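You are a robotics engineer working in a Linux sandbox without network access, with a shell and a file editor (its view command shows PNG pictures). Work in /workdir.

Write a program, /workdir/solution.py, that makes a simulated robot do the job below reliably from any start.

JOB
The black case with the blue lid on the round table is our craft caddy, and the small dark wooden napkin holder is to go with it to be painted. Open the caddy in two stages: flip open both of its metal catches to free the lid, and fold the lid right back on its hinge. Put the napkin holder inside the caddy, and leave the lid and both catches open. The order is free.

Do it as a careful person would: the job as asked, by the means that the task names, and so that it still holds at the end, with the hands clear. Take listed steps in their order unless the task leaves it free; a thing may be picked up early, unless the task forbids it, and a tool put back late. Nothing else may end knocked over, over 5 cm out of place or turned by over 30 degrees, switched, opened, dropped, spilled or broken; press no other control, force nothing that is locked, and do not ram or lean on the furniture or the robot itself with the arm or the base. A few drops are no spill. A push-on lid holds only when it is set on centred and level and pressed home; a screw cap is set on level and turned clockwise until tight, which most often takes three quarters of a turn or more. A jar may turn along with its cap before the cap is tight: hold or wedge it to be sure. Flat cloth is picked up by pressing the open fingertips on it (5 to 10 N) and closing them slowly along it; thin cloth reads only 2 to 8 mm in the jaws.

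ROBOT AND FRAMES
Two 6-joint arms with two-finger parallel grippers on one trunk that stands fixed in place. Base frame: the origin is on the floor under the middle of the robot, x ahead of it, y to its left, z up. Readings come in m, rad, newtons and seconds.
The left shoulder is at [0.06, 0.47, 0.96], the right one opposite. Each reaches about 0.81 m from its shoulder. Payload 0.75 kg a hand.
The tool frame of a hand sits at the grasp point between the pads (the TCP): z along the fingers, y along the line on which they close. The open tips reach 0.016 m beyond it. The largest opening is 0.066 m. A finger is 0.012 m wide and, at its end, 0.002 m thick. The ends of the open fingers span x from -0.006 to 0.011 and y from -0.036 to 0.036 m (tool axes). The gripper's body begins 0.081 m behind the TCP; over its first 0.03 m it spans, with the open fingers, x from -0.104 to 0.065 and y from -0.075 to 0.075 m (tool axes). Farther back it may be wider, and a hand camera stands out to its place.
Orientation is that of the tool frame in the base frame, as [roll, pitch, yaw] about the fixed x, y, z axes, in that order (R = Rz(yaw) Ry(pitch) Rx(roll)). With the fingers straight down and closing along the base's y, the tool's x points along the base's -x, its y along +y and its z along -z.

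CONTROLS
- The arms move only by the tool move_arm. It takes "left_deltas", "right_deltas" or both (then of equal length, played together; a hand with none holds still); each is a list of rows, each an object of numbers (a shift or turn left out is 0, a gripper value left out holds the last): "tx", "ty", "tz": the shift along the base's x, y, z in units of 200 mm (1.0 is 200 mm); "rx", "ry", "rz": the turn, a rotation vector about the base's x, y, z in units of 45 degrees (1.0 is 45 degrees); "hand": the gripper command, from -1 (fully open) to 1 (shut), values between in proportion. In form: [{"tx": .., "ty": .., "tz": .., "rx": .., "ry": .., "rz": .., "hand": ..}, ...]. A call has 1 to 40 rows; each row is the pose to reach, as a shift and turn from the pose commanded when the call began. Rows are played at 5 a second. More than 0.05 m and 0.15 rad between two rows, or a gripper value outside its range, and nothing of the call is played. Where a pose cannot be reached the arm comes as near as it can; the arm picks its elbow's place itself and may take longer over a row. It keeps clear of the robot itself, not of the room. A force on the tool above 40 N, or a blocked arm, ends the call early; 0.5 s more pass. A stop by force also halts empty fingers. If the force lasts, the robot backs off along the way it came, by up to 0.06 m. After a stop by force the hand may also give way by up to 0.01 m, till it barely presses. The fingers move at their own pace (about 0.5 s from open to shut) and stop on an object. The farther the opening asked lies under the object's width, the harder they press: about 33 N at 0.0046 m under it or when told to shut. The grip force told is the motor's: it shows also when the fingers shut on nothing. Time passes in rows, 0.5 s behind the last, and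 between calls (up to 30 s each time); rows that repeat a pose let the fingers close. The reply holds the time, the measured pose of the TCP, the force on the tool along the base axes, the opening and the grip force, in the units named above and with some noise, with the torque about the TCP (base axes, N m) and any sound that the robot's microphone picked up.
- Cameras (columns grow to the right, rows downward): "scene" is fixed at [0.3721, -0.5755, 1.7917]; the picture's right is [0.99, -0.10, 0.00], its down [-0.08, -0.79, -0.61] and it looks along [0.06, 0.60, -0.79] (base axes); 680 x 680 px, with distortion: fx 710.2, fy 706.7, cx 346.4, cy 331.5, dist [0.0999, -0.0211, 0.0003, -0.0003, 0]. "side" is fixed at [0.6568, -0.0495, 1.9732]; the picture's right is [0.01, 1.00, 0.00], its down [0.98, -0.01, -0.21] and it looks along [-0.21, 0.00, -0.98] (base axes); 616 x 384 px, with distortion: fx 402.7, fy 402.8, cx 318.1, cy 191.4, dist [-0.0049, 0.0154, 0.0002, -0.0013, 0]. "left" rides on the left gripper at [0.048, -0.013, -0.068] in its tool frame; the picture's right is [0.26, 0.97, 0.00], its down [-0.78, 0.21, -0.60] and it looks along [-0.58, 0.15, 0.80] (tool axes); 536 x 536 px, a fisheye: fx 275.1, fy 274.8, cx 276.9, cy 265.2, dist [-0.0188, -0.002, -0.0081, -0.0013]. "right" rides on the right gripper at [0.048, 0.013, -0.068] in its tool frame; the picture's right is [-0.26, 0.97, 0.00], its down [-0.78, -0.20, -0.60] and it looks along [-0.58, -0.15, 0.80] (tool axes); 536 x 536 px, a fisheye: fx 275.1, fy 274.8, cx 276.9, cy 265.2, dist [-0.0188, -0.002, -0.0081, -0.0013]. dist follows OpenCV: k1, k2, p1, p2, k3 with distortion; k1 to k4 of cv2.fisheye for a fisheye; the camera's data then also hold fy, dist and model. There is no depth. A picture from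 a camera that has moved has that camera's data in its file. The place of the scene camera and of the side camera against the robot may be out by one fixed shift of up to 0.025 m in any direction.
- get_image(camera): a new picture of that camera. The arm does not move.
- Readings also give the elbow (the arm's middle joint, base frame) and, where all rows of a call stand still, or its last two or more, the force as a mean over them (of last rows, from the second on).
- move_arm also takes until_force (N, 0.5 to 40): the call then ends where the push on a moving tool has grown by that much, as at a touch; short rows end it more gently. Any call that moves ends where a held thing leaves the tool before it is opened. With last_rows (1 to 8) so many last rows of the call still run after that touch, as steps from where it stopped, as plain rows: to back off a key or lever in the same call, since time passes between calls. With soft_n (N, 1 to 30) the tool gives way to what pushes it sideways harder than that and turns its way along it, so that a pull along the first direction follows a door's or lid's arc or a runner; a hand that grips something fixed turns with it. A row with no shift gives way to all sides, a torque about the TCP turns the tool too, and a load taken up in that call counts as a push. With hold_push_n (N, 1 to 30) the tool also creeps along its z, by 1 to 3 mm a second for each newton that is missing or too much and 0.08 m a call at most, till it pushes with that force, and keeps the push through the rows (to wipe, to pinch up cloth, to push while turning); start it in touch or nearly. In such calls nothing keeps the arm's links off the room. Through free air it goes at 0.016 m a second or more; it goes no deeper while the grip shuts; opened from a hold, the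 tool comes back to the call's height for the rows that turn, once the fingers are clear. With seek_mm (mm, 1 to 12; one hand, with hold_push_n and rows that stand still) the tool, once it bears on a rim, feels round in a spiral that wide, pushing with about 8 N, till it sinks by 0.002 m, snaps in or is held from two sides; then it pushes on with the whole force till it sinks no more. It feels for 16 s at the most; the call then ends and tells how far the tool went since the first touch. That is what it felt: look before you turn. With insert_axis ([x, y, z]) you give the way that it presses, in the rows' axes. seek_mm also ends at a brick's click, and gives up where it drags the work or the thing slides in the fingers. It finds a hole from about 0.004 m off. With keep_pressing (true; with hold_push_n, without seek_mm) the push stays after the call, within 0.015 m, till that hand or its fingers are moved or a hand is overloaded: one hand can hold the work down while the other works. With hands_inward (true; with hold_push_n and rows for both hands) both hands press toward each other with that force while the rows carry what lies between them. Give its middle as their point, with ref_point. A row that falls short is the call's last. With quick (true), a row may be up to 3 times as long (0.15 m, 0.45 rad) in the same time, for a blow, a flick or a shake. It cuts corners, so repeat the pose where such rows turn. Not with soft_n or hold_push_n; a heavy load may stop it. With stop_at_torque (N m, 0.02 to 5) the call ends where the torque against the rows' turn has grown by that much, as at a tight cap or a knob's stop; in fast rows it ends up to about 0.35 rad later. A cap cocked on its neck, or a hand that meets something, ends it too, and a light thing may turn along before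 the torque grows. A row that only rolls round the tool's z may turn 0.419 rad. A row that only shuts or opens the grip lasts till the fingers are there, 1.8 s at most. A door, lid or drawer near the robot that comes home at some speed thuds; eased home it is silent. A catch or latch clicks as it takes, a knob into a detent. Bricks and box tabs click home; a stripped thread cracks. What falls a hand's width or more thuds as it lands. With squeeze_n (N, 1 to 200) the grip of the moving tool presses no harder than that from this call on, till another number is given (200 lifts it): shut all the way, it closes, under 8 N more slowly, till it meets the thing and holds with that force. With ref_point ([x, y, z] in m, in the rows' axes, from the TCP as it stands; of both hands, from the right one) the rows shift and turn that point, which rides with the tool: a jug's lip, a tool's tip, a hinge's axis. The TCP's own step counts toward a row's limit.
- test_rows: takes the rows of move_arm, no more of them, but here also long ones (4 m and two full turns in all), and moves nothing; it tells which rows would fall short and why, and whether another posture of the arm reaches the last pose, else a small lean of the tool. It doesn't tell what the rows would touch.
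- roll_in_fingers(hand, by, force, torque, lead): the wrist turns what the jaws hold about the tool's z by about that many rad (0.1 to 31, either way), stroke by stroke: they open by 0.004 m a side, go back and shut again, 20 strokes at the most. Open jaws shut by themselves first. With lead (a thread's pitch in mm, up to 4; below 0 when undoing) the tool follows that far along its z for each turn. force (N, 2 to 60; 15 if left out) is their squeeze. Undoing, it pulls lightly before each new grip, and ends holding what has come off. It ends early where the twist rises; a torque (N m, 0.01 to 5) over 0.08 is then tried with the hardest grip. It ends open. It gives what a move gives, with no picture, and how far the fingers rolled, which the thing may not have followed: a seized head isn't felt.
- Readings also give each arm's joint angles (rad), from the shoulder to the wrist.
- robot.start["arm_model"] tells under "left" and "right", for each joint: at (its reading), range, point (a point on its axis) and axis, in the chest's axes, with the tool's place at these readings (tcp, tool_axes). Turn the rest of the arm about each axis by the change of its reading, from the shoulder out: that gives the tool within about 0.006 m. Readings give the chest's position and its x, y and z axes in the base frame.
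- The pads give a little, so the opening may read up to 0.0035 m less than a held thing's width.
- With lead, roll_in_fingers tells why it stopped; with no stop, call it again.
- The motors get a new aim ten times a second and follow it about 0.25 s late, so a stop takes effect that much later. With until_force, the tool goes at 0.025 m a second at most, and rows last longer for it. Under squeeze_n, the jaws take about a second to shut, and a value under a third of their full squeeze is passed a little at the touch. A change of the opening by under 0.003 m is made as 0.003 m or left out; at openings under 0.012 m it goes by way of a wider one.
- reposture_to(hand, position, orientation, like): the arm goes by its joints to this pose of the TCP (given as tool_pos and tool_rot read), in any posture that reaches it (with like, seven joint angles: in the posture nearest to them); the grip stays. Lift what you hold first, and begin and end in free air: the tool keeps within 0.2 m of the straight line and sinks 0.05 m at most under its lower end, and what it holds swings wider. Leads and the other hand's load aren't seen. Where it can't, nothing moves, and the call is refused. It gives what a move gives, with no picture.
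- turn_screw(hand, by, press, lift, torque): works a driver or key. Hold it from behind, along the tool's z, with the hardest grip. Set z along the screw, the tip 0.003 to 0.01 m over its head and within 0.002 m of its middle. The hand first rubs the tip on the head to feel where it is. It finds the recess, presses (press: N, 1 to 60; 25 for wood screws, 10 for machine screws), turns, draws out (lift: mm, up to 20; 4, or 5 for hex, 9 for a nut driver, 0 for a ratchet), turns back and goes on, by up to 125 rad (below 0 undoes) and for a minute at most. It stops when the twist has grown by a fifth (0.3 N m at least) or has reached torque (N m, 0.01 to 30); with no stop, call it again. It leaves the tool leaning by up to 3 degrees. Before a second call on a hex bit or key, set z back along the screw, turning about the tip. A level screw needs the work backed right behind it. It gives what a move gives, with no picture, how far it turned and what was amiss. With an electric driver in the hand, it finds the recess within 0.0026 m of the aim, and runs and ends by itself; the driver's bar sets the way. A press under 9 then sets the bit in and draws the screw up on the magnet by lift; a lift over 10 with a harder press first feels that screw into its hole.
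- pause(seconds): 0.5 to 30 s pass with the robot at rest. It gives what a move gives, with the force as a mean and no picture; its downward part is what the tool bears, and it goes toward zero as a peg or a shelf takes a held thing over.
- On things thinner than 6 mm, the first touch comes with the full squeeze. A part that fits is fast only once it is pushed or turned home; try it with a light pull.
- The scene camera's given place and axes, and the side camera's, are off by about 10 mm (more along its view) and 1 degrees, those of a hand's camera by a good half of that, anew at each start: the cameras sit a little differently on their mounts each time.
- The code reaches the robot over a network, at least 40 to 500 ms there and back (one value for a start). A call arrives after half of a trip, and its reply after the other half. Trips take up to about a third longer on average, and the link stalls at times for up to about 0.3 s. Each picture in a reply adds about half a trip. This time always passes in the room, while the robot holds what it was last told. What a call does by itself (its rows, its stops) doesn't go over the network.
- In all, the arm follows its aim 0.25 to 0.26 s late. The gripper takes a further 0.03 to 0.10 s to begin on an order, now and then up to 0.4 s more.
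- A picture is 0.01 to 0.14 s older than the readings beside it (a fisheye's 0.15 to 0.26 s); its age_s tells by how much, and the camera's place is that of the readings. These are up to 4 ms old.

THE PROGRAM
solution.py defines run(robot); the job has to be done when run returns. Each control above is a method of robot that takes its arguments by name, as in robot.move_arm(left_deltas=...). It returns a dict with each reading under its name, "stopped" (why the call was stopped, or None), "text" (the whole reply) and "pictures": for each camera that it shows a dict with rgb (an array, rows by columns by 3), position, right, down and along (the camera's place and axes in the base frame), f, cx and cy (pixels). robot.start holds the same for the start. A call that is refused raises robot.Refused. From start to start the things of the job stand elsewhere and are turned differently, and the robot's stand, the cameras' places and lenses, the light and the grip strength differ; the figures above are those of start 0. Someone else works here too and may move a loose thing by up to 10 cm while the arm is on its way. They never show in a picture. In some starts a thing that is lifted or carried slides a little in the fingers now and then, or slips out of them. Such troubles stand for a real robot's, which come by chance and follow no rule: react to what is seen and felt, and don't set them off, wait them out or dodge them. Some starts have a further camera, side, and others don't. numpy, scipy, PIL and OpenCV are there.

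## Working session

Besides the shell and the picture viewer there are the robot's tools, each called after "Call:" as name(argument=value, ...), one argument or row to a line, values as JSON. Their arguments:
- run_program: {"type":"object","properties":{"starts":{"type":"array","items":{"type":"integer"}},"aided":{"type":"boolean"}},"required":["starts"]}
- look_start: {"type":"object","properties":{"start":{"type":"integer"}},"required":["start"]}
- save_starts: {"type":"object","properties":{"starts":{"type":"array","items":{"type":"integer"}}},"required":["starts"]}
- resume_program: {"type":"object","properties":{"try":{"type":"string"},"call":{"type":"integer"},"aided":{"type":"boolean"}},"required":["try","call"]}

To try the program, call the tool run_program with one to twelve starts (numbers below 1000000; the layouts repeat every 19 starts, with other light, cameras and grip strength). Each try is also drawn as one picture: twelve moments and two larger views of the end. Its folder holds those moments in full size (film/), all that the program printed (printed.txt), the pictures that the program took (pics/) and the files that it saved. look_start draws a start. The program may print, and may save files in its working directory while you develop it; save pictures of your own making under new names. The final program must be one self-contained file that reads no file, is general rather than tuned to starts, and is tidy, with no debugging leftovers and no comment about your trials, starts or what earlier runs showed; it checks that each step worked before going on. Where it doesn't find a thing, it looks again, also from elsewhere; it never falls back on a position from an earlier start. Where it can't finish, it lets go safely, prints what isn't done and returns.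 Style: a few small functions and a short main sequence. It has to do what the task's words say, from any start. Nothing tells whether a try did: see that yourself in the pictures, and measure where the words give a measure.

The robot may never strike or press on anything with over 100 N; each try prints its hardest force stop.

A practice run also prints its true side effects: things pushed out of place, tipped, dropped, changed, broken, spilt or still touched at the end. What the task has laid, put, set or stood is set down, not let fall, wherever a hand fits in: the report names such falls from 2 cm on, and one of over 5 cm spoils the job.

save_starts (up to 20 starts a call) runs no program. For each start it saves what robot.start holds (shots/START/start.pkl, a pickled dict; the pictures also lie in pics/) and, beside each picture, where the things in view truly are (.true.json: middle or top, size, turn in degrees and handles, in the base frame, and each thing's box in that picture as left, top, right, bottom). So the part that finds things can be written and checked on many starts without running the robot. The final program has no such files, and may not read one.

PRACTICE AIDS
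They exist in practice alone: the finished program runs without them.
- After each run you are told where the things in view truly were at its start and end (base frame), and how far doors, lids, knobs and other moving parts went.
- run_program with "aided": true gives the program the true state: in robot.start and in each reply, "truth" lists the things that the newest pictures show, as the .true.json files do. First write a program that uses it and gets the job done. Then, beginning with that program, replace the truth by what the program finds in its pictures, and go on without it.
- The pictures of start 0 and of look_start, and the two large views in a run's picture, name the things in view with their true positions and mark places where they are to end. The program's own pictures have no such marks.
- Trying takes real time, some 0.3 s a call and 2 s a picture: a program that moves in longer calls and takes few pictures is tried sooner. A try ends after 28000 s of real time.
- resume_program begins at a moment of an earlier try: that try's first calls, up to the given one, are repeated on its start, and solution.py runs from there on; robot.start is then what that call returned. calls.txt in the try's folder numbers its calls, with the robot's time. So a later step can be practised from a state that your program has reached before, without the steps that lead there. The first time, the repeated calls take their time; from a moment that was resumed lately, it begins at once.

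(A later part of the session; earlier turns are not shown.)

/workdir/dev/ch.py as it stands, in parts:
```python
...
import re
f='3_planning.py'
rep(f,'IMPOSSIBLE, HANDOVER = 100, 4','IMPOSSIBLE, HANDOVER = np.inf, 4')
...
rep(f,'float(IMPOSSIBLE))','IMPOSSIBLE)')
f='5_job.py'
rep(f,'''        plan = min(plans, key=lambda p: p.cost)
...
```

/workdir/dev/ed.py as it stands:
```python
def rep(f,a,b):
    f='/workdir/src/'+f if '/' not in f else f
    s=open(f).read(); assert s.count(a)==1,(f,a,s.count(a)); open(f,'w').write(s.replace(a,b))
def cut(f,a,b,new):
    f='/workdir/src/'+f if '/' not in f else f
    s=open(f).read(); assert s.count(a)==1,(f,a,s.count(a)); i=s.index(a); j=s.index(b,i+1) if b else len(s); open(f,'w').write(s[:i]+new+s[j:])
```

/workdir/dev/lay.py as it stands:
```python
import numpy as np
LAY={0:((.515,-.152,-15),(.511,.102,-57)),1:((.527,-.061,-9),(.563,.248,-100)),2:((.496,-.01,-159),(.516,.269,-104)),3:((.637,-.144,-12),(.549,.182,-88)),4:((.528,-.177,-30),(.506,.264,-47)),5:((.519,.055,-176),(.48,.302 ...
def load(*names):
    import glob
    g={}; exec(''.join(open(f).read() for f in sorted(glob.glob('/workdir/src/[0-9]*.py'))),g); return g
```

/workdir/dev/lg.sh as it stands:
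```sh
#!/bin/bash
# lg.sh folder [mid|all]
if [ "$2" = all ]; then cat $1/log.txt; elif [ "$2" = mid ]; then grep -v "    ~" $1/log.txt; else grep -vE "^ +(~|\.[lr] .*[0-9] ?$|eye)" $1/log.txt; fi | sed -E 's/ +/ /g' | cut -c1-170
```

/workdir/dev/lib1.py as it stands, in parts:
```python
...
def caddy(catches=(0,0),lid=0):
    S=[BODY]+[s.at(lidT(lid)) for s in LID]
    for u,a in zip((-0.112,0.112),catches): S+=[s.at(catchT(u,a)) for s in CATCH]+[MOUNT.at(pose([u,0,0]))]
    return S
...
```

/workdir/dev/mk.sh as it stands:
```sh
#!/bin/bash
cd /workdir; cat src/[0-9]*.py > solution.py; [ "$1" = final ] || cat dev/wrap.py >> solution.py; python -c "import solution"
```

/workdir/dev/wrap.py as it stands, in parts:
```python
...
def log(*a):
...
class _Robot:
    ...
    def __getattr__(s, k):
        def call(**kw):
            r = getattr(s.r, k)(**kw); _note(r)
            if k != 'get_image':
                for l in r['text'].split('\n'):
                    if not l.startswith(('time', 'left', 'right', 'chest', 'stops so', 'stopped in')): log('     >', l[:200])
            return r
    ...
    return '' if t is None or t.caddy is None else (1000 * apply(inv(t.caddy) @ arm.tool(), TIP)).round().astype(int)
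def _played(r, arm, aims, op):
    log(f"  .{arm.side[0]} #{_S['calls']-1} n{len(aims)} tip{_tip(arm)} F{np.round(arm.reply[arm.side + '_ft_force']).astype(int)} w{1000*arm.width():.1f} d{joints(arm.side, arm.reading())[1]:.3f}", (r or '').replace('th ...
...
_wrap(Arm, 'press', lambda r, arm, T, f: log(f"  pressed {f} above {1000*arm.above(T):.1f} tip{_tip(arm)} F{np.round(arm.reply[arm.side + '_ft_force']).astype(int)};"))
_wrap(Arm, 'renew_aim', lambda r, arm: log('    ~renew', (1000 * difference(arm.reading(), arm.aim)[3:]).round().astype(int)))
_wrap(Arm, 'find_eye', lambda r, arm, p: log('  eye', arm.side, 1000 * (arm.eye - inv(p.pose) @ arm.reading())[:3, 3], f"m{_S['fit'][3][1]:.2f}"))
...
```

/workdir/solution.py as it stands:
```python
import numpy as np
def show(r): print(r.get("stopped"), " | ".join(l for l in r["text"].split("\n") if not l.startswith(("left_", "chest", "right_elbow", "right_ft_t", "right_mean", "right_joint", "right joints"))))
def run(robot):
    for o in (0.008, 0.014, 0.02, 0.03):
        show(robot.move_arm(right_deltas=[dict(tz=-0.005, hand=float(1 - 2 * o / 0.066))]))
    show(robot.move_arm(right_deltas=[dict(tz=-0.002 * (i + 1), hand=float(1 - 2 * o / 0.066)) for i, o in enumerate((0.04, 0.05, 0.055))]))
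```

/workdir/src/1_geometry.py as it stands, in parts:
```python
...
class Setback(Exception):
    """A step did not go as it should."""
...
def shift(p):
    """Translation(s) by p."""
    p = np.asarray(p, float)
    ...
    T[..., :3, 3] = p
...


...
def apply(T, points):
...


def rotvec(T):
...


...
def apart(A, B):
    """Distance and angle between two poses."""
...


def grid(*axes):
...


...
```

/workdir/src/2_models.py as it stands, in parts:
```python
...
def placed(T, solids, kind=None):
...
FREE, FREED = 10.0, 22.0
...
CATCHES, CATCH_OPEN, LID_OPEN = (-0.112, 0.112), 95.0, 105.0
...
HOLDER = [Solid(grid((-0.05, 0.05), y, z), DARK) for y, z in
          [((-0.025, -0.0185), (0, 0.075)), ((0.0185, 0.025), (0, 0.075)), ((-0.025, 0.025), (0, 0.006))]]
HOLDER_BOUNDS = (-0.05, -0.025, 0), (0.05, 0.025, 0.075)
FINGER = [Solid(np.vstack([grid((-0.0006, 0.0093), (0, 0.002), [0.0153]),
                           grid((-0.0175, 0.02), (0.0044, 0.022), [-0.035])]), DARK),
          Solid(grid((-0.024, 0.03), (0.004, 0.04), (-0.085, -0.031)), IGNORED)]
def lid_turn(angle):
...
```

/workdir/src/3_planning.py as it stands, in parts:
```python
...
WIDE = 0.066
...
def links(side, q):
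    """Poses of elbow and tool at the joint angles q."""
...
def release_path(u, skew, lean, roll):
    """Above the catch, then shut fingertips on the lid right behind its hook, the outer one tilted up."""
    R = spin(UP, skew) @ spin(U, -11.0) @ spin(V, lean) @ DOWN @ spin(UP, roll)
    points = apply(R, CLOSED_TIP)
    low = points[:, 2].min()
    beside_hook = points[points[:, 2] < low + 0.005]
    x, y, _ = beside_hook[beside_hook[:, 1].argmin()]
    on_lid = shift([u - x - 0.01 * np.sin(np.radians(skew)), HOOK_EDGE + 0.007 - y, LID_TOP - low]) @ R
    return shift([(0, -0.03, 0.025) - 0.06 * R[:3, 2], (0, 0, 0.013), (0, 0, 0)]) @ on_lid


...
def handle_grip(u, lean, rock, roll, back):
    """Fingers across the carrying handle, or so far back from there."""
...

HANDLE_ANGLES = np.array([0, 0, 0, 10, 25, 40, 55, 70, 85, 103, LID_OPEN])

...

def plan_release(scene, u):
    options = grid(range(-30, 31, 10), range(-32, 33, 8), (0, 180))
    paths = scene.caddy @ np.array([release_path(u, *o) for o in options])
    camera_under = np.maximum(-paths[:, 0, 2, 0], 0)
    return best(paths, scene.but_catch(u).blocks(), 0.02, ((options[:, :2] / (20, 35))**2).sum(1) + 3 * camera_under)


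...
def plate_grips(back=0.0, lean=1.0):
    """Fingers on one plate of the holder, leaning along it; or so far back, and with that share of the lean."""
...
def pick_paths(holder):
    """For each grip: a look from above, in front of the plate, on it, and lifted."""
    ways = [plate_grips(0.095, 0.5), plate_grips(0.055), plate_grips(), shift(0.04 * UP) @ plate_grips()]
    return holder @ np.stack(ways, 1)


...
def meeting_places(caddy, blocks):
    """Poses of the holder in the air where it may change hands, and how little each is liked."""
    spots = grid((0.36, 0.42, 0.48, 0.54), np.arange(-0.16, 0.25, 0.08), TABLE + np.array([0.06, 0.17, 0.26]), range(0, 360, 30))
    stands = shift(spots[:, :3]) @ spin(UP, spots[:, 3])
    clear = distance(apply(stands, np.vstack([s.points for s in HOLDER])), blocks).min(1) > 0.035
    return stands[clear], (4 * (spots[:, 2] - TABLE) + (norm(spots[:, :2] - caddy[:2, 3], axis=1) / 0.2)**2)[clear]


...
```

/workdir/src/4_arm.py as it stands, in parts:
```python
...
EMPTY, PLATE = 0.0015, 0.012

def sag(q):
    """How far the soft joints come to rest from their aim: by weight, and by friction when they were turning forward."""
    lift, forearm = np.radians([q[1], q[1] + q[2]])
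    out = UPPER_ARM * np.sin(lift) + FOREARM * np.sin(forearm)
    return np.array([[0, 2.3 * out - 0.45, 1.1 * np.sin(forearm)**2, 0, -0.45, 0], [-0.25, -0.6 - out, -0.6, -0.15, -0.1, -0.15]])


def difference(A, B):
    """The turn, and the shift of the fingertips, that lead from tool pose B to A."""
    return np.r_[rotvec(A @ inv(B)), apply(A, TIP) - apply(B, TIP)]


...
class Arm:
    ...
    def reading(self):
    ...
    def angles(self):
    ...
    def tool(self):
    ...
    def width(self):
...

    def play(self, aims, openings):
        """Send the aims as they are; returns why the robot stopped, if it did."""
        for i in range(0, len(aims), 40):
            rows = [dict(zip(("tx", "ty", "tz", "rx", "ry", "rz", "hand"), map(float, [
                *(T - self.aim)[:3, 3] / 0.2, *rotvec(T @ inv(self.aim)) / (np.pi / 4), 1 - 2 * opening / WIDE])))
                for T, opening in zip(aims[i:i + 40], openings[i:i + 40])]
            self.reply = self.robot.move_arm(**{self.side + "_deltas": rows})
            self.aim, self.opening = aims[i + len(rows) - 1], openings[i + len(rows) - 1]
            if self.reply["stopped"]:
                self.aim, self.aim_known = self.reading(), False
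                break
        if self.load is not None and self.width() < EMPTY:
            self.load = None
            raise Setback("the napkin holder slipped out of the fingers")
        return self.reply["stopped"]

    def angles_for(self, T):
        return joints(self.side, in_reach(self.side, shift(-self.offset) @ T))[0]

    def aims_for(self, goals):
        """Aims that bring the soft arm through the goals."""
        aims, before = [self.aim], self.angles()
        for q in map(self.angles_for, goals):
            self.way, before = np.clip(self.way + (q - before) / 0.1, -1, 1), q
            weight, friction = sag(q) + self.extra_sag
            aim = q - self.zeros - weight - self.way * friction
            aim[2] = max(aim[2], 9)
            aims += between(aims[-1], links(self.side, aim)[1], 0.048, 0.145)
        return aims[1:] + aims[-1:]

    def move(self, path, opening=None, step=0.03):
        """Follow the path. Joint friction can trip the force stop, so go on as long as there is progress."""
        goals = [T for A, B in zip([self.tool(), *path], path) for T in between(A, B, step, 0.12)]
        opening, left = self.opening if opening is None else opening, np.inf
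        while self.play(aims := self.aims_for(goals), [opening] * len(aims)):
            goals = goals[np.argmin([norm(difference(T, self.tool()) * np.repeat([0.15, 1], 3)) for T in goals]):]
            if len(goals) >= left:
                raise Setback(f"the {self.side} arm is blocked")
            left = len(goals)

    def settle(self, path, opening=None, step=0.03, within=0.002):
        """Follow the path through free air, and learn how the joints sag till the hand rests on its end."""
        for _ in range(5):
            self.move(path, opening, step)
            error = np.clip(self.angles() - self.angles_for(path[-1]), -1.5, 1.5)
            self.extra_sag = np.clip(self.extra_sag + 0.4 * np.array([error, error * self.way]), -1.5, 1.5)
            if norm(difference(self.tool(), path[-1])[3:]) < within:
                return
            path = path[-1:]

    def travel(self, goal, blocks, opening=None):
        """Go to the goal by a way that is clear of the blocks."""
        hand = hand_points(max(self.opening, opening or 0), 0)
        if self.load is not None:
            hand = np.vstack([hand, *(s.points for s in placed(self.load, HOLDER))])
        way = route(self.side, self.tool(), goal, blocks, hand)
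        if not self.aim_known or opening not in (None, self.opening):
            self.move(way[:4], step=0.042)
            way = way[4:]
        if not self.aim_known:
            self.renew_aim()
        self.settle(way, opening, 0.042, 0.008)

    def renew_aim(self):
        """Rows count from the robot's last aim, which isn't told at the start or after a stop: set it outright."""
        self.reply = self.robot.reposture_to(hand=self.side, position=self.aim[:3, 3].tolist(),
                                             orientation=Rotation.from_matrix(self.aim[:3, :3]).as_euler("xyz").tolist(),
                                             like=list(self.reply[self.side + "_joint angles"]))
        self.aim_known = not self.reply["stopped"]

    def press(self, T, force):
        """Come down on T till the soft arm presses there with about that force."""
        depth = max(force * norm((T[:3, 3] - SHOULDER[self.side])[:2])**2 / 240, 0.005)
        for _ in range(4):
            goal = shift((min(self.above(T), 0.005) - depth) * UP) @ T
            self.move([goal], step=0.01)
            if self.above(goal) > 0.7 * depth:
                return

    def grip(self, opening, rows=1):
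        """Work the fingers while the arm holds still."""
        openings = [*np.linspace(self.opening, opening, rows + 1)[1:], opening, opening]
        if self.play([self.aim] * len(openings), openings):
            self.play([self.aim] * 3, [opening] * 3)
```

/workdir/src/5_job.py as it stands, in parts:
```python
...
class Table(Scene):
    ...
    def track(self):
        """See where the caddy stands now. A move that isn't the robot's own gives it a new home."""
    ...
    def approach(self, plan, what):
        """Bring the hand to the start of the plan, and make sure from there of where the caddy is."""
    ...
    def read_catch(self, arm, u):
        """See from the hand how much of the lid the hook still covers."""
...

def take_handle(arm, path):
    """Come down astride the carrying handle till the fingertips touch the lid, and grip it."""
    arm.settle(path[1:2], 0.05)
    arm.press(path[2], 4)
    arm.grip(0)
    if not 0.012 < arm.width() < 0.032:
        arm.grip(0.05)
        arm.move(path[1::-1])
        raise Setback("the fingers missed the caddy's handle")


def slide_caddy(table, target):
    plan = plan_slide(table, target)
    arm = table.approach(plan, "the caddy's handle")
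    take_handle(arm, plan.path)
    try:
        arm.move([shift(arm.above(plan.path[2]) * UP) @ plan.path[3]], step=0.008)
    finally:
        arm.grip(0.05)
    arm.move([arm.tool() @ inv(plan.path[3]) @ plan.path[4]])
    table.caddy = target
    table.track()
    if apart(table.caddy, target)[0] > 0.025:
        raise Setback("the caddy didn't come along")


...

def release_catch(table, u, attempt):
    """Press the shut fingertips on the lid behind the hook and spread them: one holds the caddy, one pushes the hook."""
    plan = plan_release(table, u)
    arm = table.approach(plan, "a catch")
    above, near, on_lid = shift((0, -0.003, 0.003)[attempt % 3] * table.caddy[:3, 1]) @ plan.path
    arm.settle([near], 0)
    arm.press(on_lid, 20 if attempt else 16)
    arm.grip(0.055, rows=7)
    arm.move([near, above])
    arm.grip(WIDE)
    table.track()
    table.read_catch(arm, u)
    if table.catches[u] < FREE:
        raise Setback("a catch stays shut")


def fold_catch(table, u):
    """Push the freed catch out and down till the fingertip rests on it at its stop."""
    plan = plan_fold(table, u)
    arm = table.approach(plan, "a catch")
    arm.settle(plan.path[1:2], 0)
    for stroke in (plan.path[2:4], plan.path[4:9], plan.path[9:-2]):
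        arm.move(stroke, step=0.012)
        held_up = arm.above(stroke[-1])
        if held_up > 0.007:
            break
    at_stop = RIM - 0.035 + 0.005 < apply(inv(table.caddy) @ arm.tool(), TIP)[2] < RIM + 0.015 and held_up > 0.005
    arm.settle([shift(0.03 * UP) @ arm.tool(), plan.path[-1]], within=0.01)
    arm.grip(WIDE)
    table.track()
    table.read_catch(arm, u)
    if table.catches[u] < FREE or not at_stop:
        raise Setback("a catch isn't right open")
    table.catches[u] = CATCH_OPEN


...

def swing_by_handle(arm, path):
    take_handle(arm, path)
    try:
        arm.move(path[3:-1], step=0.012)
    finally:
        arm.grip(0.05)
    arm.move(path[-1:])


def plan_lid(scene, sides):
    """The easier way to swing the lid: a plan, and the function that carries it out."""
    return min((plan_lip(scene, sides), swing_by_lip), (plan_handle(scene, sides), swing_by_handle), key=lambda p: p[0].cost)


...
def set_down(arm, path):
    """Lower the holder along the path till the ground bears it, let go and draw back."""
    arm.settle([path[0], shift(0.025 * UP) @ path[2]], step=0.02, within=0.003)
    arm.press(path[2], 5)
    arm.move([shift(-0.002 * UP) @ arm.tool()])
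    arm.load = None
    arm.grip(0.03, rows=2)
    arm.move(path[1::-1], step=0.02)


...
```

```bash
cd /workdir/dev; cp -r ../src ../src_021; cat > /tmp/e.py <<'EOF'
from ed import *
cut('4_arm.py','def sag(q):','def difference','''def sag(side, q):
    """How far the soft joints come to rest from their aim: by weight, and by friction when they were turning forward."""
    heights = apply(links(side, q + np.eye(7, 6, -1))[1], [-0.09 * UP])[:, 0, 2]
    lever = np.degrees(heights[0] - heights[1:])
    return np.array([lever * [0, 2.7, 1.25, 3.8, 2.5, 0],
                     -np.abs(lever) * [0, 2.17, 1.04, 2.2, 0.54, 0] - [0.16, 0.06, 0.12, 0.08, 0.17, 0.2]])


''')
rep('4_arm.py','sag(q) + self.extra_sag','sag(self.side, q) + self.extra_sag')
cut('4_arm.py','    def play(self','    def angles_for','''    def play(self, aims, openings, **options):
        """Send the aims as they are; tells whether the robot played them all."""
        for i in range(0, len(aims), 40):
            rows = [dict(zip(("tx", "ty", "tz", "rx", "ry", "rz", "hand"), map(float, [
                *(T - self.aim)[:3, 3] / 0.2, *rotvec(T @ inv(self.aim)) / (np.pi / 4), 1 - 2 * opening / WIDE])))
                for T, opening in zip(aims[i:i + 40], openings[i:i + 40])]
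            self.reply = self.robot.move_arm(**{self.side + "_deltas": rows}, **options)
            self.aim, self.opening = aims[i + len(rows) - 1], openings[i + len(rows) - 1]
            if self.load is not None and self.width() < EMPTY:
                self.load = None
                raise Setback("the napkin holder slipped out of the fingers")
            if self.reply["stopped"] or "out of reach" in self.reply["text"]:
                self.aim, self.aim_known = self.reading(), False
                return False
        return True

''')
rep('4_arm.py','while self.play(aims :=','while not self.play(aims :=')
rep('4_arm.py','''            if len(goals) >= left:
''','''            if (apart(goals[-1], self.tool()) < (0.004, 6)).all():
                return
            if len(goals) >= left:
''')
rep('4_arm.py','''            error = np.clip(self.angles() - self.angles_for(path[-1]), -1.5, 1.5)
''','''            if not self.aim_known or np.abs(self.angles() - self.angles_for(path[-1])).max() > 2.5:
                self.renew_aim(path[-1])
            error = np.clip(self.angles() - self.angles_for(path[-1]), -1.5, 1.5)
''')
cut('4_arm.py','        if not self.aim_known or opening not in','    def press','''        if not self.aim_known or opening not in (None, self.opening):
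            self.settle(way[:4], step=0.042, within=0.02)
            way = way[4:]
        self.settle(way, opening, 0.042, 0.008)

    def renew_aim(self, goal):
        """Rows count from the robot's last aim, which isn't told at the start or after a stop: set it outright."""
        aim = self.aims_for([goal])[-1]
        self.reply = self.robot.reposture_to(hand=self.side, position=aim[:3, 3].tolist(),
                                             orientation=Rotation.from_matrix(aim[:3, :3]).as_euler("xyz").tolist(),
                                             like=list(self.reply[self.side + "_joint angles"]))
        self.aim, self.aim_known = aim, not self.reply["stopped"]

''')
cut('4_arm.py','    def grip(self',None,'''    def grip(self, *openings, sink=0.0, squeeze=200):
        """Work the fingers through the openings while the arm holds still, or sinks so far in each row."""
        openings += openings[-1:] * 2
        aims = shift(np.outer(np.arange(1, len(openings) + 1), -sink * UP)) @ self.aim
        if not self.play(aims, openings, squeeze_n=squeeze):
            self.play([self.aim] * 3, openings[-3:])
''')
rep('4_arm.py','''np.vstack([hand, *(s.points for s in placed(self.load, HOLDER))])''','''np.vstack([hand, apply(self.load, HOLDER_POINTS)])''')
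rep('2_models.py','''HOLDER_BOUNDS = (-0.05, -0.025, 0), (0.05, 0.025, 0.075)
''','''HOLDER_BOUNDS = (-0.05, -0.025, 0), (0.05, 0.025, 0.075)
HOLDER_POINTS = grid(*map(np.linspace, *HOLDER_BOUNDS, (5, 3, 4)))
''')
rep('3_planning.py','np.vstack([s.points for s in HOLDER])','HOLDER_POINTS')
rep('3_planning.py','shift(0.04 * UP) @ plate_grips()]','shift(0.015 * UP) @ plate_grips()]')
rep('3_planning.py','HOOK_EDGE + 0.007 - y','HOOK_EDGE + 0.0045 - y')
rep('3_planning.py','(0, 0, 0.013), (0, 0, 0)]','(0, 0, 0.011), (0, 0, 0)]')
cut('3_planning.py','HANDLE_ANGLES = np','def plan_release','''HANDLE_ANGLES = np.array([0, 0, 0, 10, 25, 40, 55, 70, 84, 95, LID_OPEN, LID_OPEN])


def handle_path(u, lean, lean_end, lead, roll):
    """The lid swung by its handle; the hand turns less than the lid, so that the bar rocks in the jaws."""
    t = np.minimum(HANDLE_ANGLES / 84, 1)
    rock = -lead + t * (lead + 14) + np.maximum(HANDLE_ANGLES - 84, 0) * 0.7
    back = np.array([0.085, 0.04, 0, 0, 0, 0, 0, 0, 0, 0.006, 0.014, 0.05])
    return lid_turn(HANDLE_ANGLES) @ handle_grip(u, lean + t * (lean_end - lean), rock, roll, back)


''')
rep('5_job.py','''def take_handle(arm, path):''','''def take_handle(arm, path, squeeze):''')
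rep('5_job.py','''    arm.press(path[2], 4)
    arm.grip(0)
''','''    arm.press(path[2], 4)
    arm.grip(0, squeeze=squeeze)
''')
rep('5_job.py','take_handle(arm, plan.path)','take_handle(arm, plan.path, 200)')
cut('5_job.py','def swing_by_handle','def plan_lid','''def swing_by_handle(arm, path):
    """Once it is past upright, the lid leans on the open fingertips and is let down on them."""
    take_handle(arm, path, 12)
    try:
        arm.move(path[3:-3], step=0.012)
    finally:
        arm.grip(0.045)
    arm.move(path[-3:], step=0.012)


''')
cut('5_job.py','def release_catch','def fold_catch','''def land(arm, near, on_lid, inward, force):
    """Press the fingertips on the lid; land them anew if they skid inward."""
    nudge = 0
    for _ in range(3):
        arm.settle([shift(nudge * inward) @ near], 0)
        arm.press(shift(nudge * inward) @ on_lid, force)
        skid = difference(arm.tool(), on_lid)[3:] @ inward
        if skid < 0.0025:
            return
        nudge -= min(skid, 0.003)


def release_catch(table, u, attempt):
    """Press the shut fingertips on the lid behind the hook and spread them: one holds the caddy, one pushes the hook."""
    plan, inward = plan_release(table, u), table.caddy[:3, 1]
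    arm = table.approach(plan, "a catch")
    above, near, on_lid = shift((0, 0.002, -0.002)[attempt % 3] * inward) @ plan.path
    land(arm, near, on_lid, inward, 20 if attempt else 16)
    arm.grip(*np.linspace(0.013, 0.055, 7), sink=0.0005)
    arm.move([near, above])
    arm.grip(WIDE)
    table.track()
    table.read_catch(arm, u)
    if table.catches[u] < FREE:
        raise Setback("a catch stays shut")


''')
rep('5_job.py','arm.grip(0.03, rows=2)','arm.grip(0.015, 0.03)')
rep('/workdir/dev/wrap.py',"if not l.startswith(('time', 'left', 'right', 'chest', 'stops so', 'stopped in')):","if 'out of reach' in l or not l.startswith(('time', 'left', 'right', 'chest', 'stops so', 'stopped in')):")
rep('/workdir/dev/wrap.py',"def _played(r, arm, aims, op):","def _played(r, arm, aims, op, **k):\n    r = None if r else (arm.reply['stopped'] or 'short')")
rep('/workdir/dev/wrap.py',"lambda r, arm: log('    ~renew'","lambda r, arm, g: log('    ~renew'")
EOF
python /tmp/e.py && ./mk.sh && OMP_NUM_THREADS=1 python p5.py
```

```text
Traceback (most recent call last):
  File "/tmp/e.py", line 1, in <module>
    from ed import *
ModuleNotFoundError: No module named 'ed'
```

```bash
cd /workdir/dev; PYTHONPATH=. python /tmp/e.py && ./mk.sh && OMP_NUM_THREADS=1 python p5.py
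```

```text
 0 2.1r/0.6r 0.2r/0.1r late2.9 earlyinf lip0.4r pick9.7left 5s
 1 slide[-70 -26]t-0c0.2s1.5 1.8r/0.5r 0.2r/0.1r slide[-24  -9]t-0c0.0s1.0 late1.7 earlyinf lip0.6r pick4.4left 23s
 2 slide[-38  32]t0c0.7s1.0 3.4l/0.6l 1.9r/0.2l slide[0 0]t0c0.1s1.0 late1.8 earlyinf handle0.8r pick3.7left 13s
 3 slide[-141  -51]t0c0.0s2.1 1.2r/0.5r 0.1r/0.1r slide[-20 -17]t0c0.0s1.4 late4.0 early5.6 lip1.6r pick10.0left 44s
 4 1.5r/0.4r 0.5r/0.1r late3.0 earlyinf lip0.9r pick8.7left 5s
 5 slide[-70  26]t-0c0.2s1.2 2.0l/0.6l 0.2l/0.1l slide[0 0]t-14c0.0s0.9 late1.4 earlyinf lip1.1l pick1.1left 29s
 6 slide[-94 -34]t0c0.0s4.0 1.4r/0.3r 0.7r/0.1r slide[-20 -17]t0c0.0s2.7 late4.7 early5.8 lip1.8r pick11.5left 55s
 7 slide[-117  -43]t0c0.0s0.3 1.6r/1.6r 0.0r/0.2r slide[0 0]t0c0.0s0.3 late3.2 earlyinf handle0.7r pick10.3left 45s
 8 slide[-141  -51]t0c0.7s1.9 1.9r/0.6r 0.0r/0.1r slide[-24  -9]t0c0.6s1.2 late4.1 early5.6 lip1.6r pick10.1left 39s
 9 slide[-47 -17]t-0c0.9s0.2 1.0r/5.0r 0.0r/0.9r slide[0 0]t-0c0.1s0.1 late2.4 earlyinf handle0.2r pick9.1left 47s
10 slide[-117  -43]t0c0.4s1.5 1.8r/0.6r 0.1r/0.1r slide[-24   9]t0c0.0s1.3 late2.8 earlyinf lip1.4r pick5.5left 38s
11 slide[-50 -87]t-0c0.0s0.4 2.6r/1.0r 0.0r/0.1r slide[0 0]t-14c0.0s0.4 late2.8 earlyinf handle0.7r pick8.6left 59s
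12 1.4l/0.3l 0.7r/0.3r late2.0 earlyinf lip1.2r pick3.2left 3s
13 slide[-94 -34]t0c0.1s1.0 2.6r/0.2r 1.5l/0.5r slide[-26   0]t-14c0.5s1.0 late1.4 earlyinf lip1.3l pick0.5left 33s
14 slide[ -63 -108]t0c0.9s1.9 4.3r/1.0r 0.3r/0.1r slide[-13 -23]t-14c0.4s1.9 late1.5 earlyinf handle0.5l pick3.8left 35s
15 2.9r/0.3r 5.4r/1.0r late5.5 early6.6 lip2.6r pick11.8left 11s
16 slide[-50 -87]t-0c0.8s0.3 1.2r/4.3r 0.0r/0.6r slide[0 0]t-0c0.1s0.3 late2.5 earlyinf handle0.3r pick8.8left 45s
17 slide[-141   51]t0c1.1s4.8 2.1l/0.6l 0.2l/0.1l slide[-20 -17]t14c0.2s2.5 late3.6 earlyinf handle2.2r pick5.4left 40s
18 slide[-115  -96]t-0c0.7s1.0 3.1r/1.5r 0.0r/0.2r slide[-26   0]t-14c0.2s0.9 late3.5 earlyinf handle1.3r pick8.8left 49s
```

Call:
run_program(
  starts=[14,20,23,24,25,26,27,29,30,31],
  aided=true,
)

```text
start 14: the program ran to its end; ended at 294 s after 134 calls; force stops 0; side effects: none; picture: runs/025_start14/film.png
truly, at the start (base frame, m): left catch of the tool box middle [0.395, -0.038, 0.987], turned to -0.0 degrees (shut 0.0, open 95.0); right catch of the tool box middle [0.617, -0.01, 0.987], turned to -0.0 degrees (shut 0.0, open 95.0); tool box lid middle [0.492, 0.086, 0.997], turned to -0.0 degrees (shut 0.0, open 105.0); napkin holder middle [0.573, 0.325, 0.867], turned -168.0 degrees; tool box middle [0.492, 0.087, 0.891], turned 7.0 degrees; blue reel of thread middle [0.5, -0.369, 0.85], turned 90.0 degrees
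truly, at the end (base frame, m): left catch of the tool box middle [0.35, -0.09, 0.93], turned to 95.0 degrees (shut 0.0, open 95.0); right catch of the tool box middle [0.573, -0.112, 0.93], turned to 95.0 degrees (shut 0.0, open 95.0); tool box lid middle [0.494, 0.237, 1.047], turned to 105.0 degrees (shut 0.0, open 105.0); napkin holder middle [0.38, 0.069, 0.871], turned -80.0 degrees; tool box middle [0.477, 0.063, 0.891], turned -5.0 degrees
truly, parts that move: left catch of the tool box turns from 0 (shut) to 95 (open) degrees: -0 at the start, -0 to 95 on the way, 95 at the end; right catch of the tool box turns from 0 (shut) to 95 (open) degrees: -0 at the start, -0 to 95 on the way, 95 at the end; tool box lid turns from 0 (shut) to 105 (open) degrees: -0 at the start, -0 to 105 on the way, 105 at the end

start 20: the program ran to its end; ended at 270 s after 131 calls; force stops 0; side effects: none; picture: runs/025_start20/film.png
truly, at the start (base frame, m): left catch of the tool box middle [0.399, -0.153, 0.987], turned to -0.0 degrees (shut 0.0, open 95.0); right catch of the tool box middle [0.62, -0.189, 0.987], turned to -0.0 degrees (shut 0.0, open 95.0); tool box lid middle [0.527, -0.062, 0.997], turned to -0.0 degrees (shut 0.0, open 105.0); napkin holder middle [0.563, 0.248, 0.867], turned -100.0 degrees; tool box middle [0.527, -0.061, 0.891], turned -9.0 degrees
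truly, at the end (base frame, m): left catch of the tool box middle [0.371, -0.222, 0.93], turned to 95.0 degrees (shut 0.0, open 95.0); right catch of the tool box middle [0.593, -0.254, 0.93], turned to 95.0 degrees (shut 0.0, open 95.0); tool box lid middle [0.529, 0.098, 1.047], turned to 105.0 degrees (shut 0.0, open 105.0); napkin holder middle [0.41, -0.025, 0.871], turned -10.0 degrees; tool box middle [0.505, -0.075, 0.891], turned -8.0 degrees
truly, parts that move: left catch of the tool box turns from 0 (shut) to 95 (open) degrees: -0 at the start, -0 to 95 on the way, 95 at the end; right catch of the tool box turns from 0 (shut) to 95 (open) degrees: -0 at the start, -0 to 95 on the way, 95 at the end; tool box lid turns from 0 (shut) to 105 (open) degrees: -0 at the start, -0 to 105 on the way, 105 at the end
Setback: a catch stays shut.

start 23: the program ran to its end; ended at 230 s after 99 calls; force stops 1, the hardest at 40 N; side effects: napkin holder was let fall 3 cm into its place; picture: runs/025_start23/film.png
truly, at the start (base frame, m): left catch of the tool box middle [0.375, -0.217, 0.987], turned to -0.0 degrees (shut 0.0, open 95.0); right catch of the tool box middle [0.568, -0.33, 0.987], turned to -0.0 degrees (shut 0.0, open 95.0); tool box lid middle [0.527, -0.178, 0.997], turned to -0.0 degrees (shut 0.0, open 105.0); napkin holder middle [0.506, 0.264, 0.867], turned -47.0 degrees; tool box middle [0.528, -0.177, 0.891], turned -30.0 degrees; blue reel of thread middle [0.457, -0.4, 0.85], turned 90.0 degrees
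truly, at the end (base frame, m): left catch of the tool box middle [0.356, -0.246, 0.93], turned to 95.0 degrees (shut 0.0, open 95.0); right catch of the tool box middle [0.547, -0.364, 0.93], turned to 95.0 degrees (shut 0.0, open 95.0); tool box lid middle [0.629, -0.016, 1.047], turned to 105.0 degrees (shut 0.0, open 105.0); napkin holder middle [0.462, -0.108, 0.871], turned -32.0 degrees; tool box middle [0.538, -0.165, 0.891], turned -32.0 degrees
truly, parts that move: left catch of the tool box turns from 0 (shut) to 95 (open) degrees: -0 at the start, -0 to 95 on the way, 95 at the end; right catch of the tool box turns from 0 (shut) to 95 (open) degrees: -0 at the start, -0 to 95 on the way, 95 at the end; tool box lid turns from 0 (shut) to 105 (open) degrees: -0 at the start, -0 to 105 on the way, 105 at the end

start 24: the program ran to its end; ended at 295 s after 128 calls; force stops 0; side effects: none; picture: runs/025_start24/film.png
truly, at the start (base frame, m): left catch of the tool box middle [0.622, 0.175, 0.987], turned to -0.0 degrees (shut 0.0, open 95.0); right catch of the tool box middle [0.399, 0.158, 0.987], turned to -0.0 degrees (shut 0.0, open 95.0); tool box lid middle [0.519, 0.056, 0.997], turned to -0.0 degrees (shut 0.0, open 105.0); napkin holder middle [0.48, 0.302, 0.867], turned 37.0 degrees; tool box middle [0.519, 0.055, 0.891], turned -176.0 degrees; blue reel of thread middle [0.464, -0.4, 0.85], turned 90.0 degrees
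truly, at the end (base frame, m): left catch of the tool box middle [0.631, 0.211, 0.936], turned to 88.5 degrees (shut 0.0, open 95.0); right catch of the tool box middle [0.408, 0.219, 0.93], turned to 95.0 degrees (shut 0.0, open 95.0); tool box lid middle [0.508, -0.124, 1.047], turned to 105.0 degrees (shut 0.0, open 105.0); napkin holder middle [0.484, 0.051, 0.871], turned 148.0 degrees; tool box middle [0.514, 0.051, 0.891], turned 178.0 degrees
truly, parts that move: left catch of the tool box turns from 0 (shut) to 95 (open) degrees: -0 at the start, -0 to 95 on the way, 88.5 at the end; right catch of the tool box turns from 0 (shut) to 95 (open) degrees: -0 at the start, -0 to 95 on the way, 95 at the end; tool box lid turns from 0 (shut) to 105 (open) degrees: -0 at the start, -0 to 105 on the way, 105 at the end
Setback: the lid isn't right back.

start 25: the program ran to its end; ended at 295 s after 129 calls; force stops 0; side effects: none; picture: runs/025_start25/film.png
truly, at the start (base frame, m): left catch of the tool box middle [0.491, -0.206, 0.987], turned to -0.0 degrees (shut 0.0, open 95.0); right catch of the tool box middle [0.66, -0.353, 0.987], turned to -0.0 degrees (shut 0.0, open 95.0); tool box lid middle [0.648, -0.196, 0.997], turned to -0.0 degrees (shut 0.0, open 105.0); napkin holder middle [0.544, 0.286, 0.867], turned 60.0 degrees; tool box middle [0.649, -0.195, 0.891], turned -41.0 degrees; blue reel of thread middle [0.55, -0.484, 0.85], turned 90.0 degrees
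truly, at the end (base frame, m): left catch of the tool box middle [0.432, -0.258, 0.93], turned to 95.0 degrees (shut 0.0, open 95.0); right catch of the tool box middle [0.604, -0.402, 0.93], turned to 95.0 degrees (shut 0.0, open 95.0); tool box lid middle [0.736, -0.071, 1.047], turned to 105.0 degrees (shut 0.0, open 105.0); napkin holder middle [0.661, -0.243, 0.871], turned 156.0 degrees; tool box middle [0.624, -0.204, 0.891], turned -40.0 degrees
truly, parts that move: left catch of the tool box turns from 0 (shut) to 95 (open) degrees: -0 at the start, -0 to 95 on the way, 95 at the end; right catch of the tool box turns from 0 (shut) to 95 (open) degrees: -0 at the start, -0 to 95 on the way, 95 at the end; tool box lid turns from 0 (shut) to 105 (open) degrees: -0 at the start, -0 to 105 on the way, 105 at the end

start 26: the program ran to its end; ended at 337 s after 143 calls; force stops 0; side effects: none; picture: runs/025_start26/film.png
truly, at the start (base frame, m): left catch of the tool box middle [0.711, -0.17, 0.987], turned to -0.0 degrees (shut 0.0, open 95.0); right catch of the tool box middle [0.49, -0.208, 0.987], turned to -0.0 degrees (shut 0.0, open 95.0); tool box lid middle [0.619, -0.298, 0.997], turned to -0.0 degrees (shut 0.0, open 105.0); napkin holder middle [0.569, 0.132, 0.867], turned -155.0 degrees; tool box middle [0.619, -0.299, 0.891], turned -170.0 degrees; table window left curtain middle [0.603, 0.616, 1.288], slid to 0.0 (shut 0.0, open 0.2)
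truly, at the end (base frame, m): left catch of the tool box middle [0.696, -0.125, 0.93], turned to 95.0 degrees (shut 0.0, open 95.0); right catch of the tool box middle [0.476, -0.165, 0.93], turned to 95.0 degrees (shut 0.0, open 95.0); tool box lid middle [0.646, -0.479, 1.047], turned to 105.0 degrees (shut 0.0, open 105.0); napkin holder middle [0.618, -0.304, 0.871], turned 25.0 degrees; tool box middle [0.615, -0.307, 0.891], turned -170.0 degrees; table window left curtain middle [0.603, 0.616, 1.288], slid to 0.0 (shut 0.0, open 0.2)
truly, parts that move: left catch of the tool box turns from 0 (shut) to 95 (open) degrees: -0 at the start, -0 to 95 on the way, 95 at the end; right catch of the tool box turns from 0 (shut) to 95 (open) degrees: -0 at the start, -0 to 95 on the way, 95 at the end; tool box lid turns from 0 (shut) to 105 (open) degrees: -0 at the start, -0 to 105 on the way, 105 at the end; table window left curtain slides from 0 (shut) to 200 (open) mm: 0 at the start, 0 to 0 on the way, 0 at the end

start 27: the program ran to its end; ended at 271 s after 124 calls; force stops 0; side effects: none; picture: runs/025_start27/film.png
truly, at the start (base frame, m): left catch of the tool box middle [0.588, 0.008, 0.987], turned to -0.0 degrees (shut 0.0, open 95.0); right catch of the tool box middle [0.492, -0.195, 0.987], turned to -0.0 degrees (shut 0.0, open 95.0); tool box lid middle [0.64, -0.141, 0.997], turned to -0.0 degrees (shut 0.0, open 105.0); napkin holder middle [0.617, 0.196, 0.867], turned -10.0 degrees; tool box middle [0.641, -0.141, 0.891], turned -115.0 degrees; blue reel of thread middle [0.55, -0.471, 0.85], turned 90.0 degrees
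truly, at the end (base frame, m): left catch of the tool box middle [0.501, 0.026, 0.93], turned to 95.0 degrees (shut 0.0, open 95.0); right catch of the tool box middle [0.406, -0.176, 0.93], turned to 95.0 degrees (shut 0.0, open 95.0); tool box lid middle [0.761, -0.219, 1.047], turned to 105.0 degrees (shut 0.0, open 105.0); napkin holder middle [0.637, -0.072, 0.871], turned -130.0 degrees; tool box middle [0.603, -0.145, 0.891], turned -115.0 degrees
truly, parts that move: left catch of the tool box turns from 0 (shut) to 95 (open) degrees: -0 at the start, -0 to 95 on the way, 95 at the end; right catch of the tool box turns from 0 (shut) to 95 (open) degrees: -0 at the start, -0 to 95 on the way, 95 at the end; tool box lid turns from 0 (shut) to 105 (open) degrees: -0 at the start, -0 to 105 on the way, 105 at the end

start 29: the program ran to its end; ended at 296 s after 117 calls; force stops 0; side effects: none; picture: runs/025_start29/film.png
truly, at the start (base frame, m): left catch of the tool box middle [0.45, -0.17, 0.987], turned to -0.0 degrees (shut 0.0, open 95.0); right catch of the tool box middle [0.674, -0.163, 0.987], turned to -0.0 degrees (shut 0.0, open 95.0); tool box lid middle [0.558, -0.056, 0.997], turned to -0.0 degrees (shut 0.0, open 105.0); napkin holder middle [0.529, 0.391, 0.867], turned -44.0 degrees; tool box middle [0.558, -0.055, 0.891], turned 2.0 degrees; blue reel of thread middle [0.468, -0.3, 0.85], turned 90.0 degrees
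truly, at the end (base frame, m): left catch of the tool box middle [0.423, -0.216, 0.93], turned to 95.0 degrees (shut 0.0, open 95.0); right catch of the tool box middle [0.647, -0.203, 0.93], turned to 95.0 degrees (shut 0.0, open 95.0); tool box lid middle [0.515, 0.129, 1.047], turned to 105.0 degrees (shut 0.0, open 105.0); napkin holder middle [0.431, -0.066, 0.871], turned 2.0 degrees; tool box middle [0.525, -0.046, 0.891], turned 3.0 degrees
truly, parts that move: left catch of the tool box turns from 0 (shut) to 95 (open) degrees: -0 at the start, -0 to 95 on the way, 95 at the end; right catch of the tool box turns from 0 (shut) to 95 (open) degrees: -0 at the start, -0 to 95 on the way, 95 at the end; tool box lid turns from 0 (shut) to 105 (open) degrees: -0 at the start, -0 to 105 on the way, 105 at the end

start 30: the program ran to its end; ended at 286 s after 135 calls; force stops 0; side effects: none; picture: runs/025_start30/film.png
truly, at the start (base frame, m): left catch of the tool box middle [0.526, 0.053, 0.987], turned to -0.0 degrees (shut 0.0, open 95.0); right catch of the tool box middle [0.364, -0.102, 0.987], turned to -0.0 degrees (shut 0.0, open 95.0); tool box lid middle [0.521, -0.104, 0.997], turned to -0.0 degrees (shut 0.0, open 105.0); napkin holder middle [0.541, 0.234, 0.867], turned -49.0 degrees; tool box middle [0.522, -0.105, 0.891], turned -136.0 degrees; blue reel of thread middle [0.5, -0.469, 0.85], turned 90.0 degrees
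truly, at the end (base frame, m): left catch of the tool box middle [0.513, 0.087, 0.93], turned to 95.0 degrees (shut 0.0, open 95.0); right catch of the tool box middle [0.333, -0.046, 0.93], turned to 95.0 degrees (shut 0.0, open 95.0); tool box lid middle [0.624, -0.252, 1.047], turned to 105.0 degrees (shut 0.0, open 105.0); napkin holder middle [0.566, -0.072, 0.871], turned -158.0 degrees; tool box middle [0.52, -0.112, 0.891], turned -144.0 degrees
truly, parts that move: left catch of the tool box turns from 0 (shut) to 95 (open) degrees: -0 at the start, -0 to 95 on the way, 95 at the end; right catch of the tool box turns from 0 (shut) to 95 (open) degrees: -0 at the start, -0 to 95 on the way, 95 at the end; tool box lid turns from 0 (shut) to 105 (open) degrees: -0 at the start, -0 to 105 on the way, 105 at the end

start 31: the program ran to its end; ended at 168 s after 89 calls; force stops 0; side effects: none; picture: runs/025_start31/film.png
truly, at the start (base frame, m): left catch of the tool box middle [0.412, 0.116, 0.987], turned to -0.0 degrees (shut 0.0, open 95.0); right catch of the tool box middle [0.369, -0.104, 0.987], turned to -0.0 degrees (shut 0.0, open 95.0); tool box lid middle [0.499, -0.016, 0.997], turned to -0.0 degrees (shut 0.0, open 105.0); napkin holder middle [0.484, 0.289, 0.867], turned 15.0 degrees; tool box middle [0.5, -0.016, 0.891], turned -101.0 degrees; blue reel of thread middle [0.461, -0.4, 0.85], turned 90.0 degrees
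truly, at the end (base frame, m): left catch of the tool box middle [0.368, 0.125, 0.93], turned to 95.0 degrees (shut 0.0, open 95.0); right catch of the tool box middle [0.326, -0.095, 0.93], turned to 95.0 degrees (shut 0.0, open 95.0); tool box lid middle [0.68, -0.048, 1.047], turned to 105.0 degrees (shut 0.0, open 105.0); napkin holder middle [0.525, -0.045, 0.871], turned -70.0 degrees; tool box middle [0.508, -0.015, 0.891], turned -101.0 degrees
truly, parts that move: left catch of the tool box turns from 0 (shut) to 95 (open) degrees: -0 at the start, -0 to 95 on the way, 95 at the end; right catch of the tool box turns from 0 (shut) to 95 (open) degrees: -0 at the start, -0 to 95 on the way, 95 at the end; tool box lid turns from 0 (shut) to 105 (open) degrees: -0 at the start, -0 to 105 on the way, 105 at the end
```

```bash
cd /workdir; dev/lg.sh runs/025_start23 mid | grep -v "pick " | sed -n '/== pick_holder/,$p'
```

```text
== pick_holder #75
 .l #76 n17 tip[-308 393 130] F[3 0 8] w65.9 d0.417 
 nearby #77 m0.91 [-6.1 -3.6 -8.2] [-0.7 -1.4 2.3] TRUE 95 95 105 too[0.541, -0.169, 0.891]-31.0/0 nap[0.506, 0.264, 0.867]-47.0/0
 .l #78 n5 tip[-293 385 78] F[2 0 6] w40.0 d0.338 
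 .l #79 n2 tip[-294 389 75] F[1 0 5] w40.0 d0.337 
 .l #80 n5 tip[-259 375 33] F[-13 5 4] w40.0 d0.357 
 .l #81 n3 tip[-258 375 34] F[-14 4 4] w6.4 d0.357 
 .l #82 n2 tip[-259 379 48] F[ 0 -2 -10] w6.4 d0.360 
 plan the inside of the caddy left cost 4.7 z [ 0.71 -0. -0.71] d0.583
 .l #84 n48 tip[-117 26 190] F[-16 29 -9] w6.4 d0.585 
 .l #85 n2 tip[-117 20 196] F[-4 8 -4] w6.4 d0.584 stopped in row 2 (left hand): F at 40 N (the readi
 .l #86 n2 tip[-117 21 211] F[ 12 -22 1] w6.4 d0.584 
== set_down #88
 .l #89 n9 tip[-118 17 77] F[ 4 -6 7] w6.4 d0.549 
 .l #90 n2 tip[-120 19 77] F[ 14 -27 0] w6.4 d0.547 
 .l #91 n2 tip[-121 20 76] F[ 6 -16 6] w6.2 d0.546 
 .l #92 n2 tip[-121 21 76] F[ 6 -12 8] w6.2 d0.546 
 .l #93 n2 tip[-121 22 76] F[-9 16 6] w6.4 d0.547 
 .l #94 n5 tip[-113 24 71] F[ 0 -7 28] w6.4 d0.545 
 pressed 5 above 23.6 tip[-113 24 71] F[ 0 -7 28];
 .l #95 n2 tip[-113 24 71] F[-13 12 12] w6.4 d0.545 
 .l #96 n4 tip[-113 25 71] F[-4 12 -1] w30.6 d0.545 
 .l #97 n9 tip[-121 22 186] F[-15 29 -10] w30.6 d0.583 
 .l #98 n5 tip[-163 17 232] F[ 15 -28 7] w30.6 d0.575 
 .l #99 n37 tip[-541 411 454] F[ 7 -3 17] w65.4 d0.518 
END TRUE 95 95 105 too[0.538, -0.165, 0.891]-32.0/0 nap[0.462, -0.108, 0.871]-32.0/0 cpu 18s
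```

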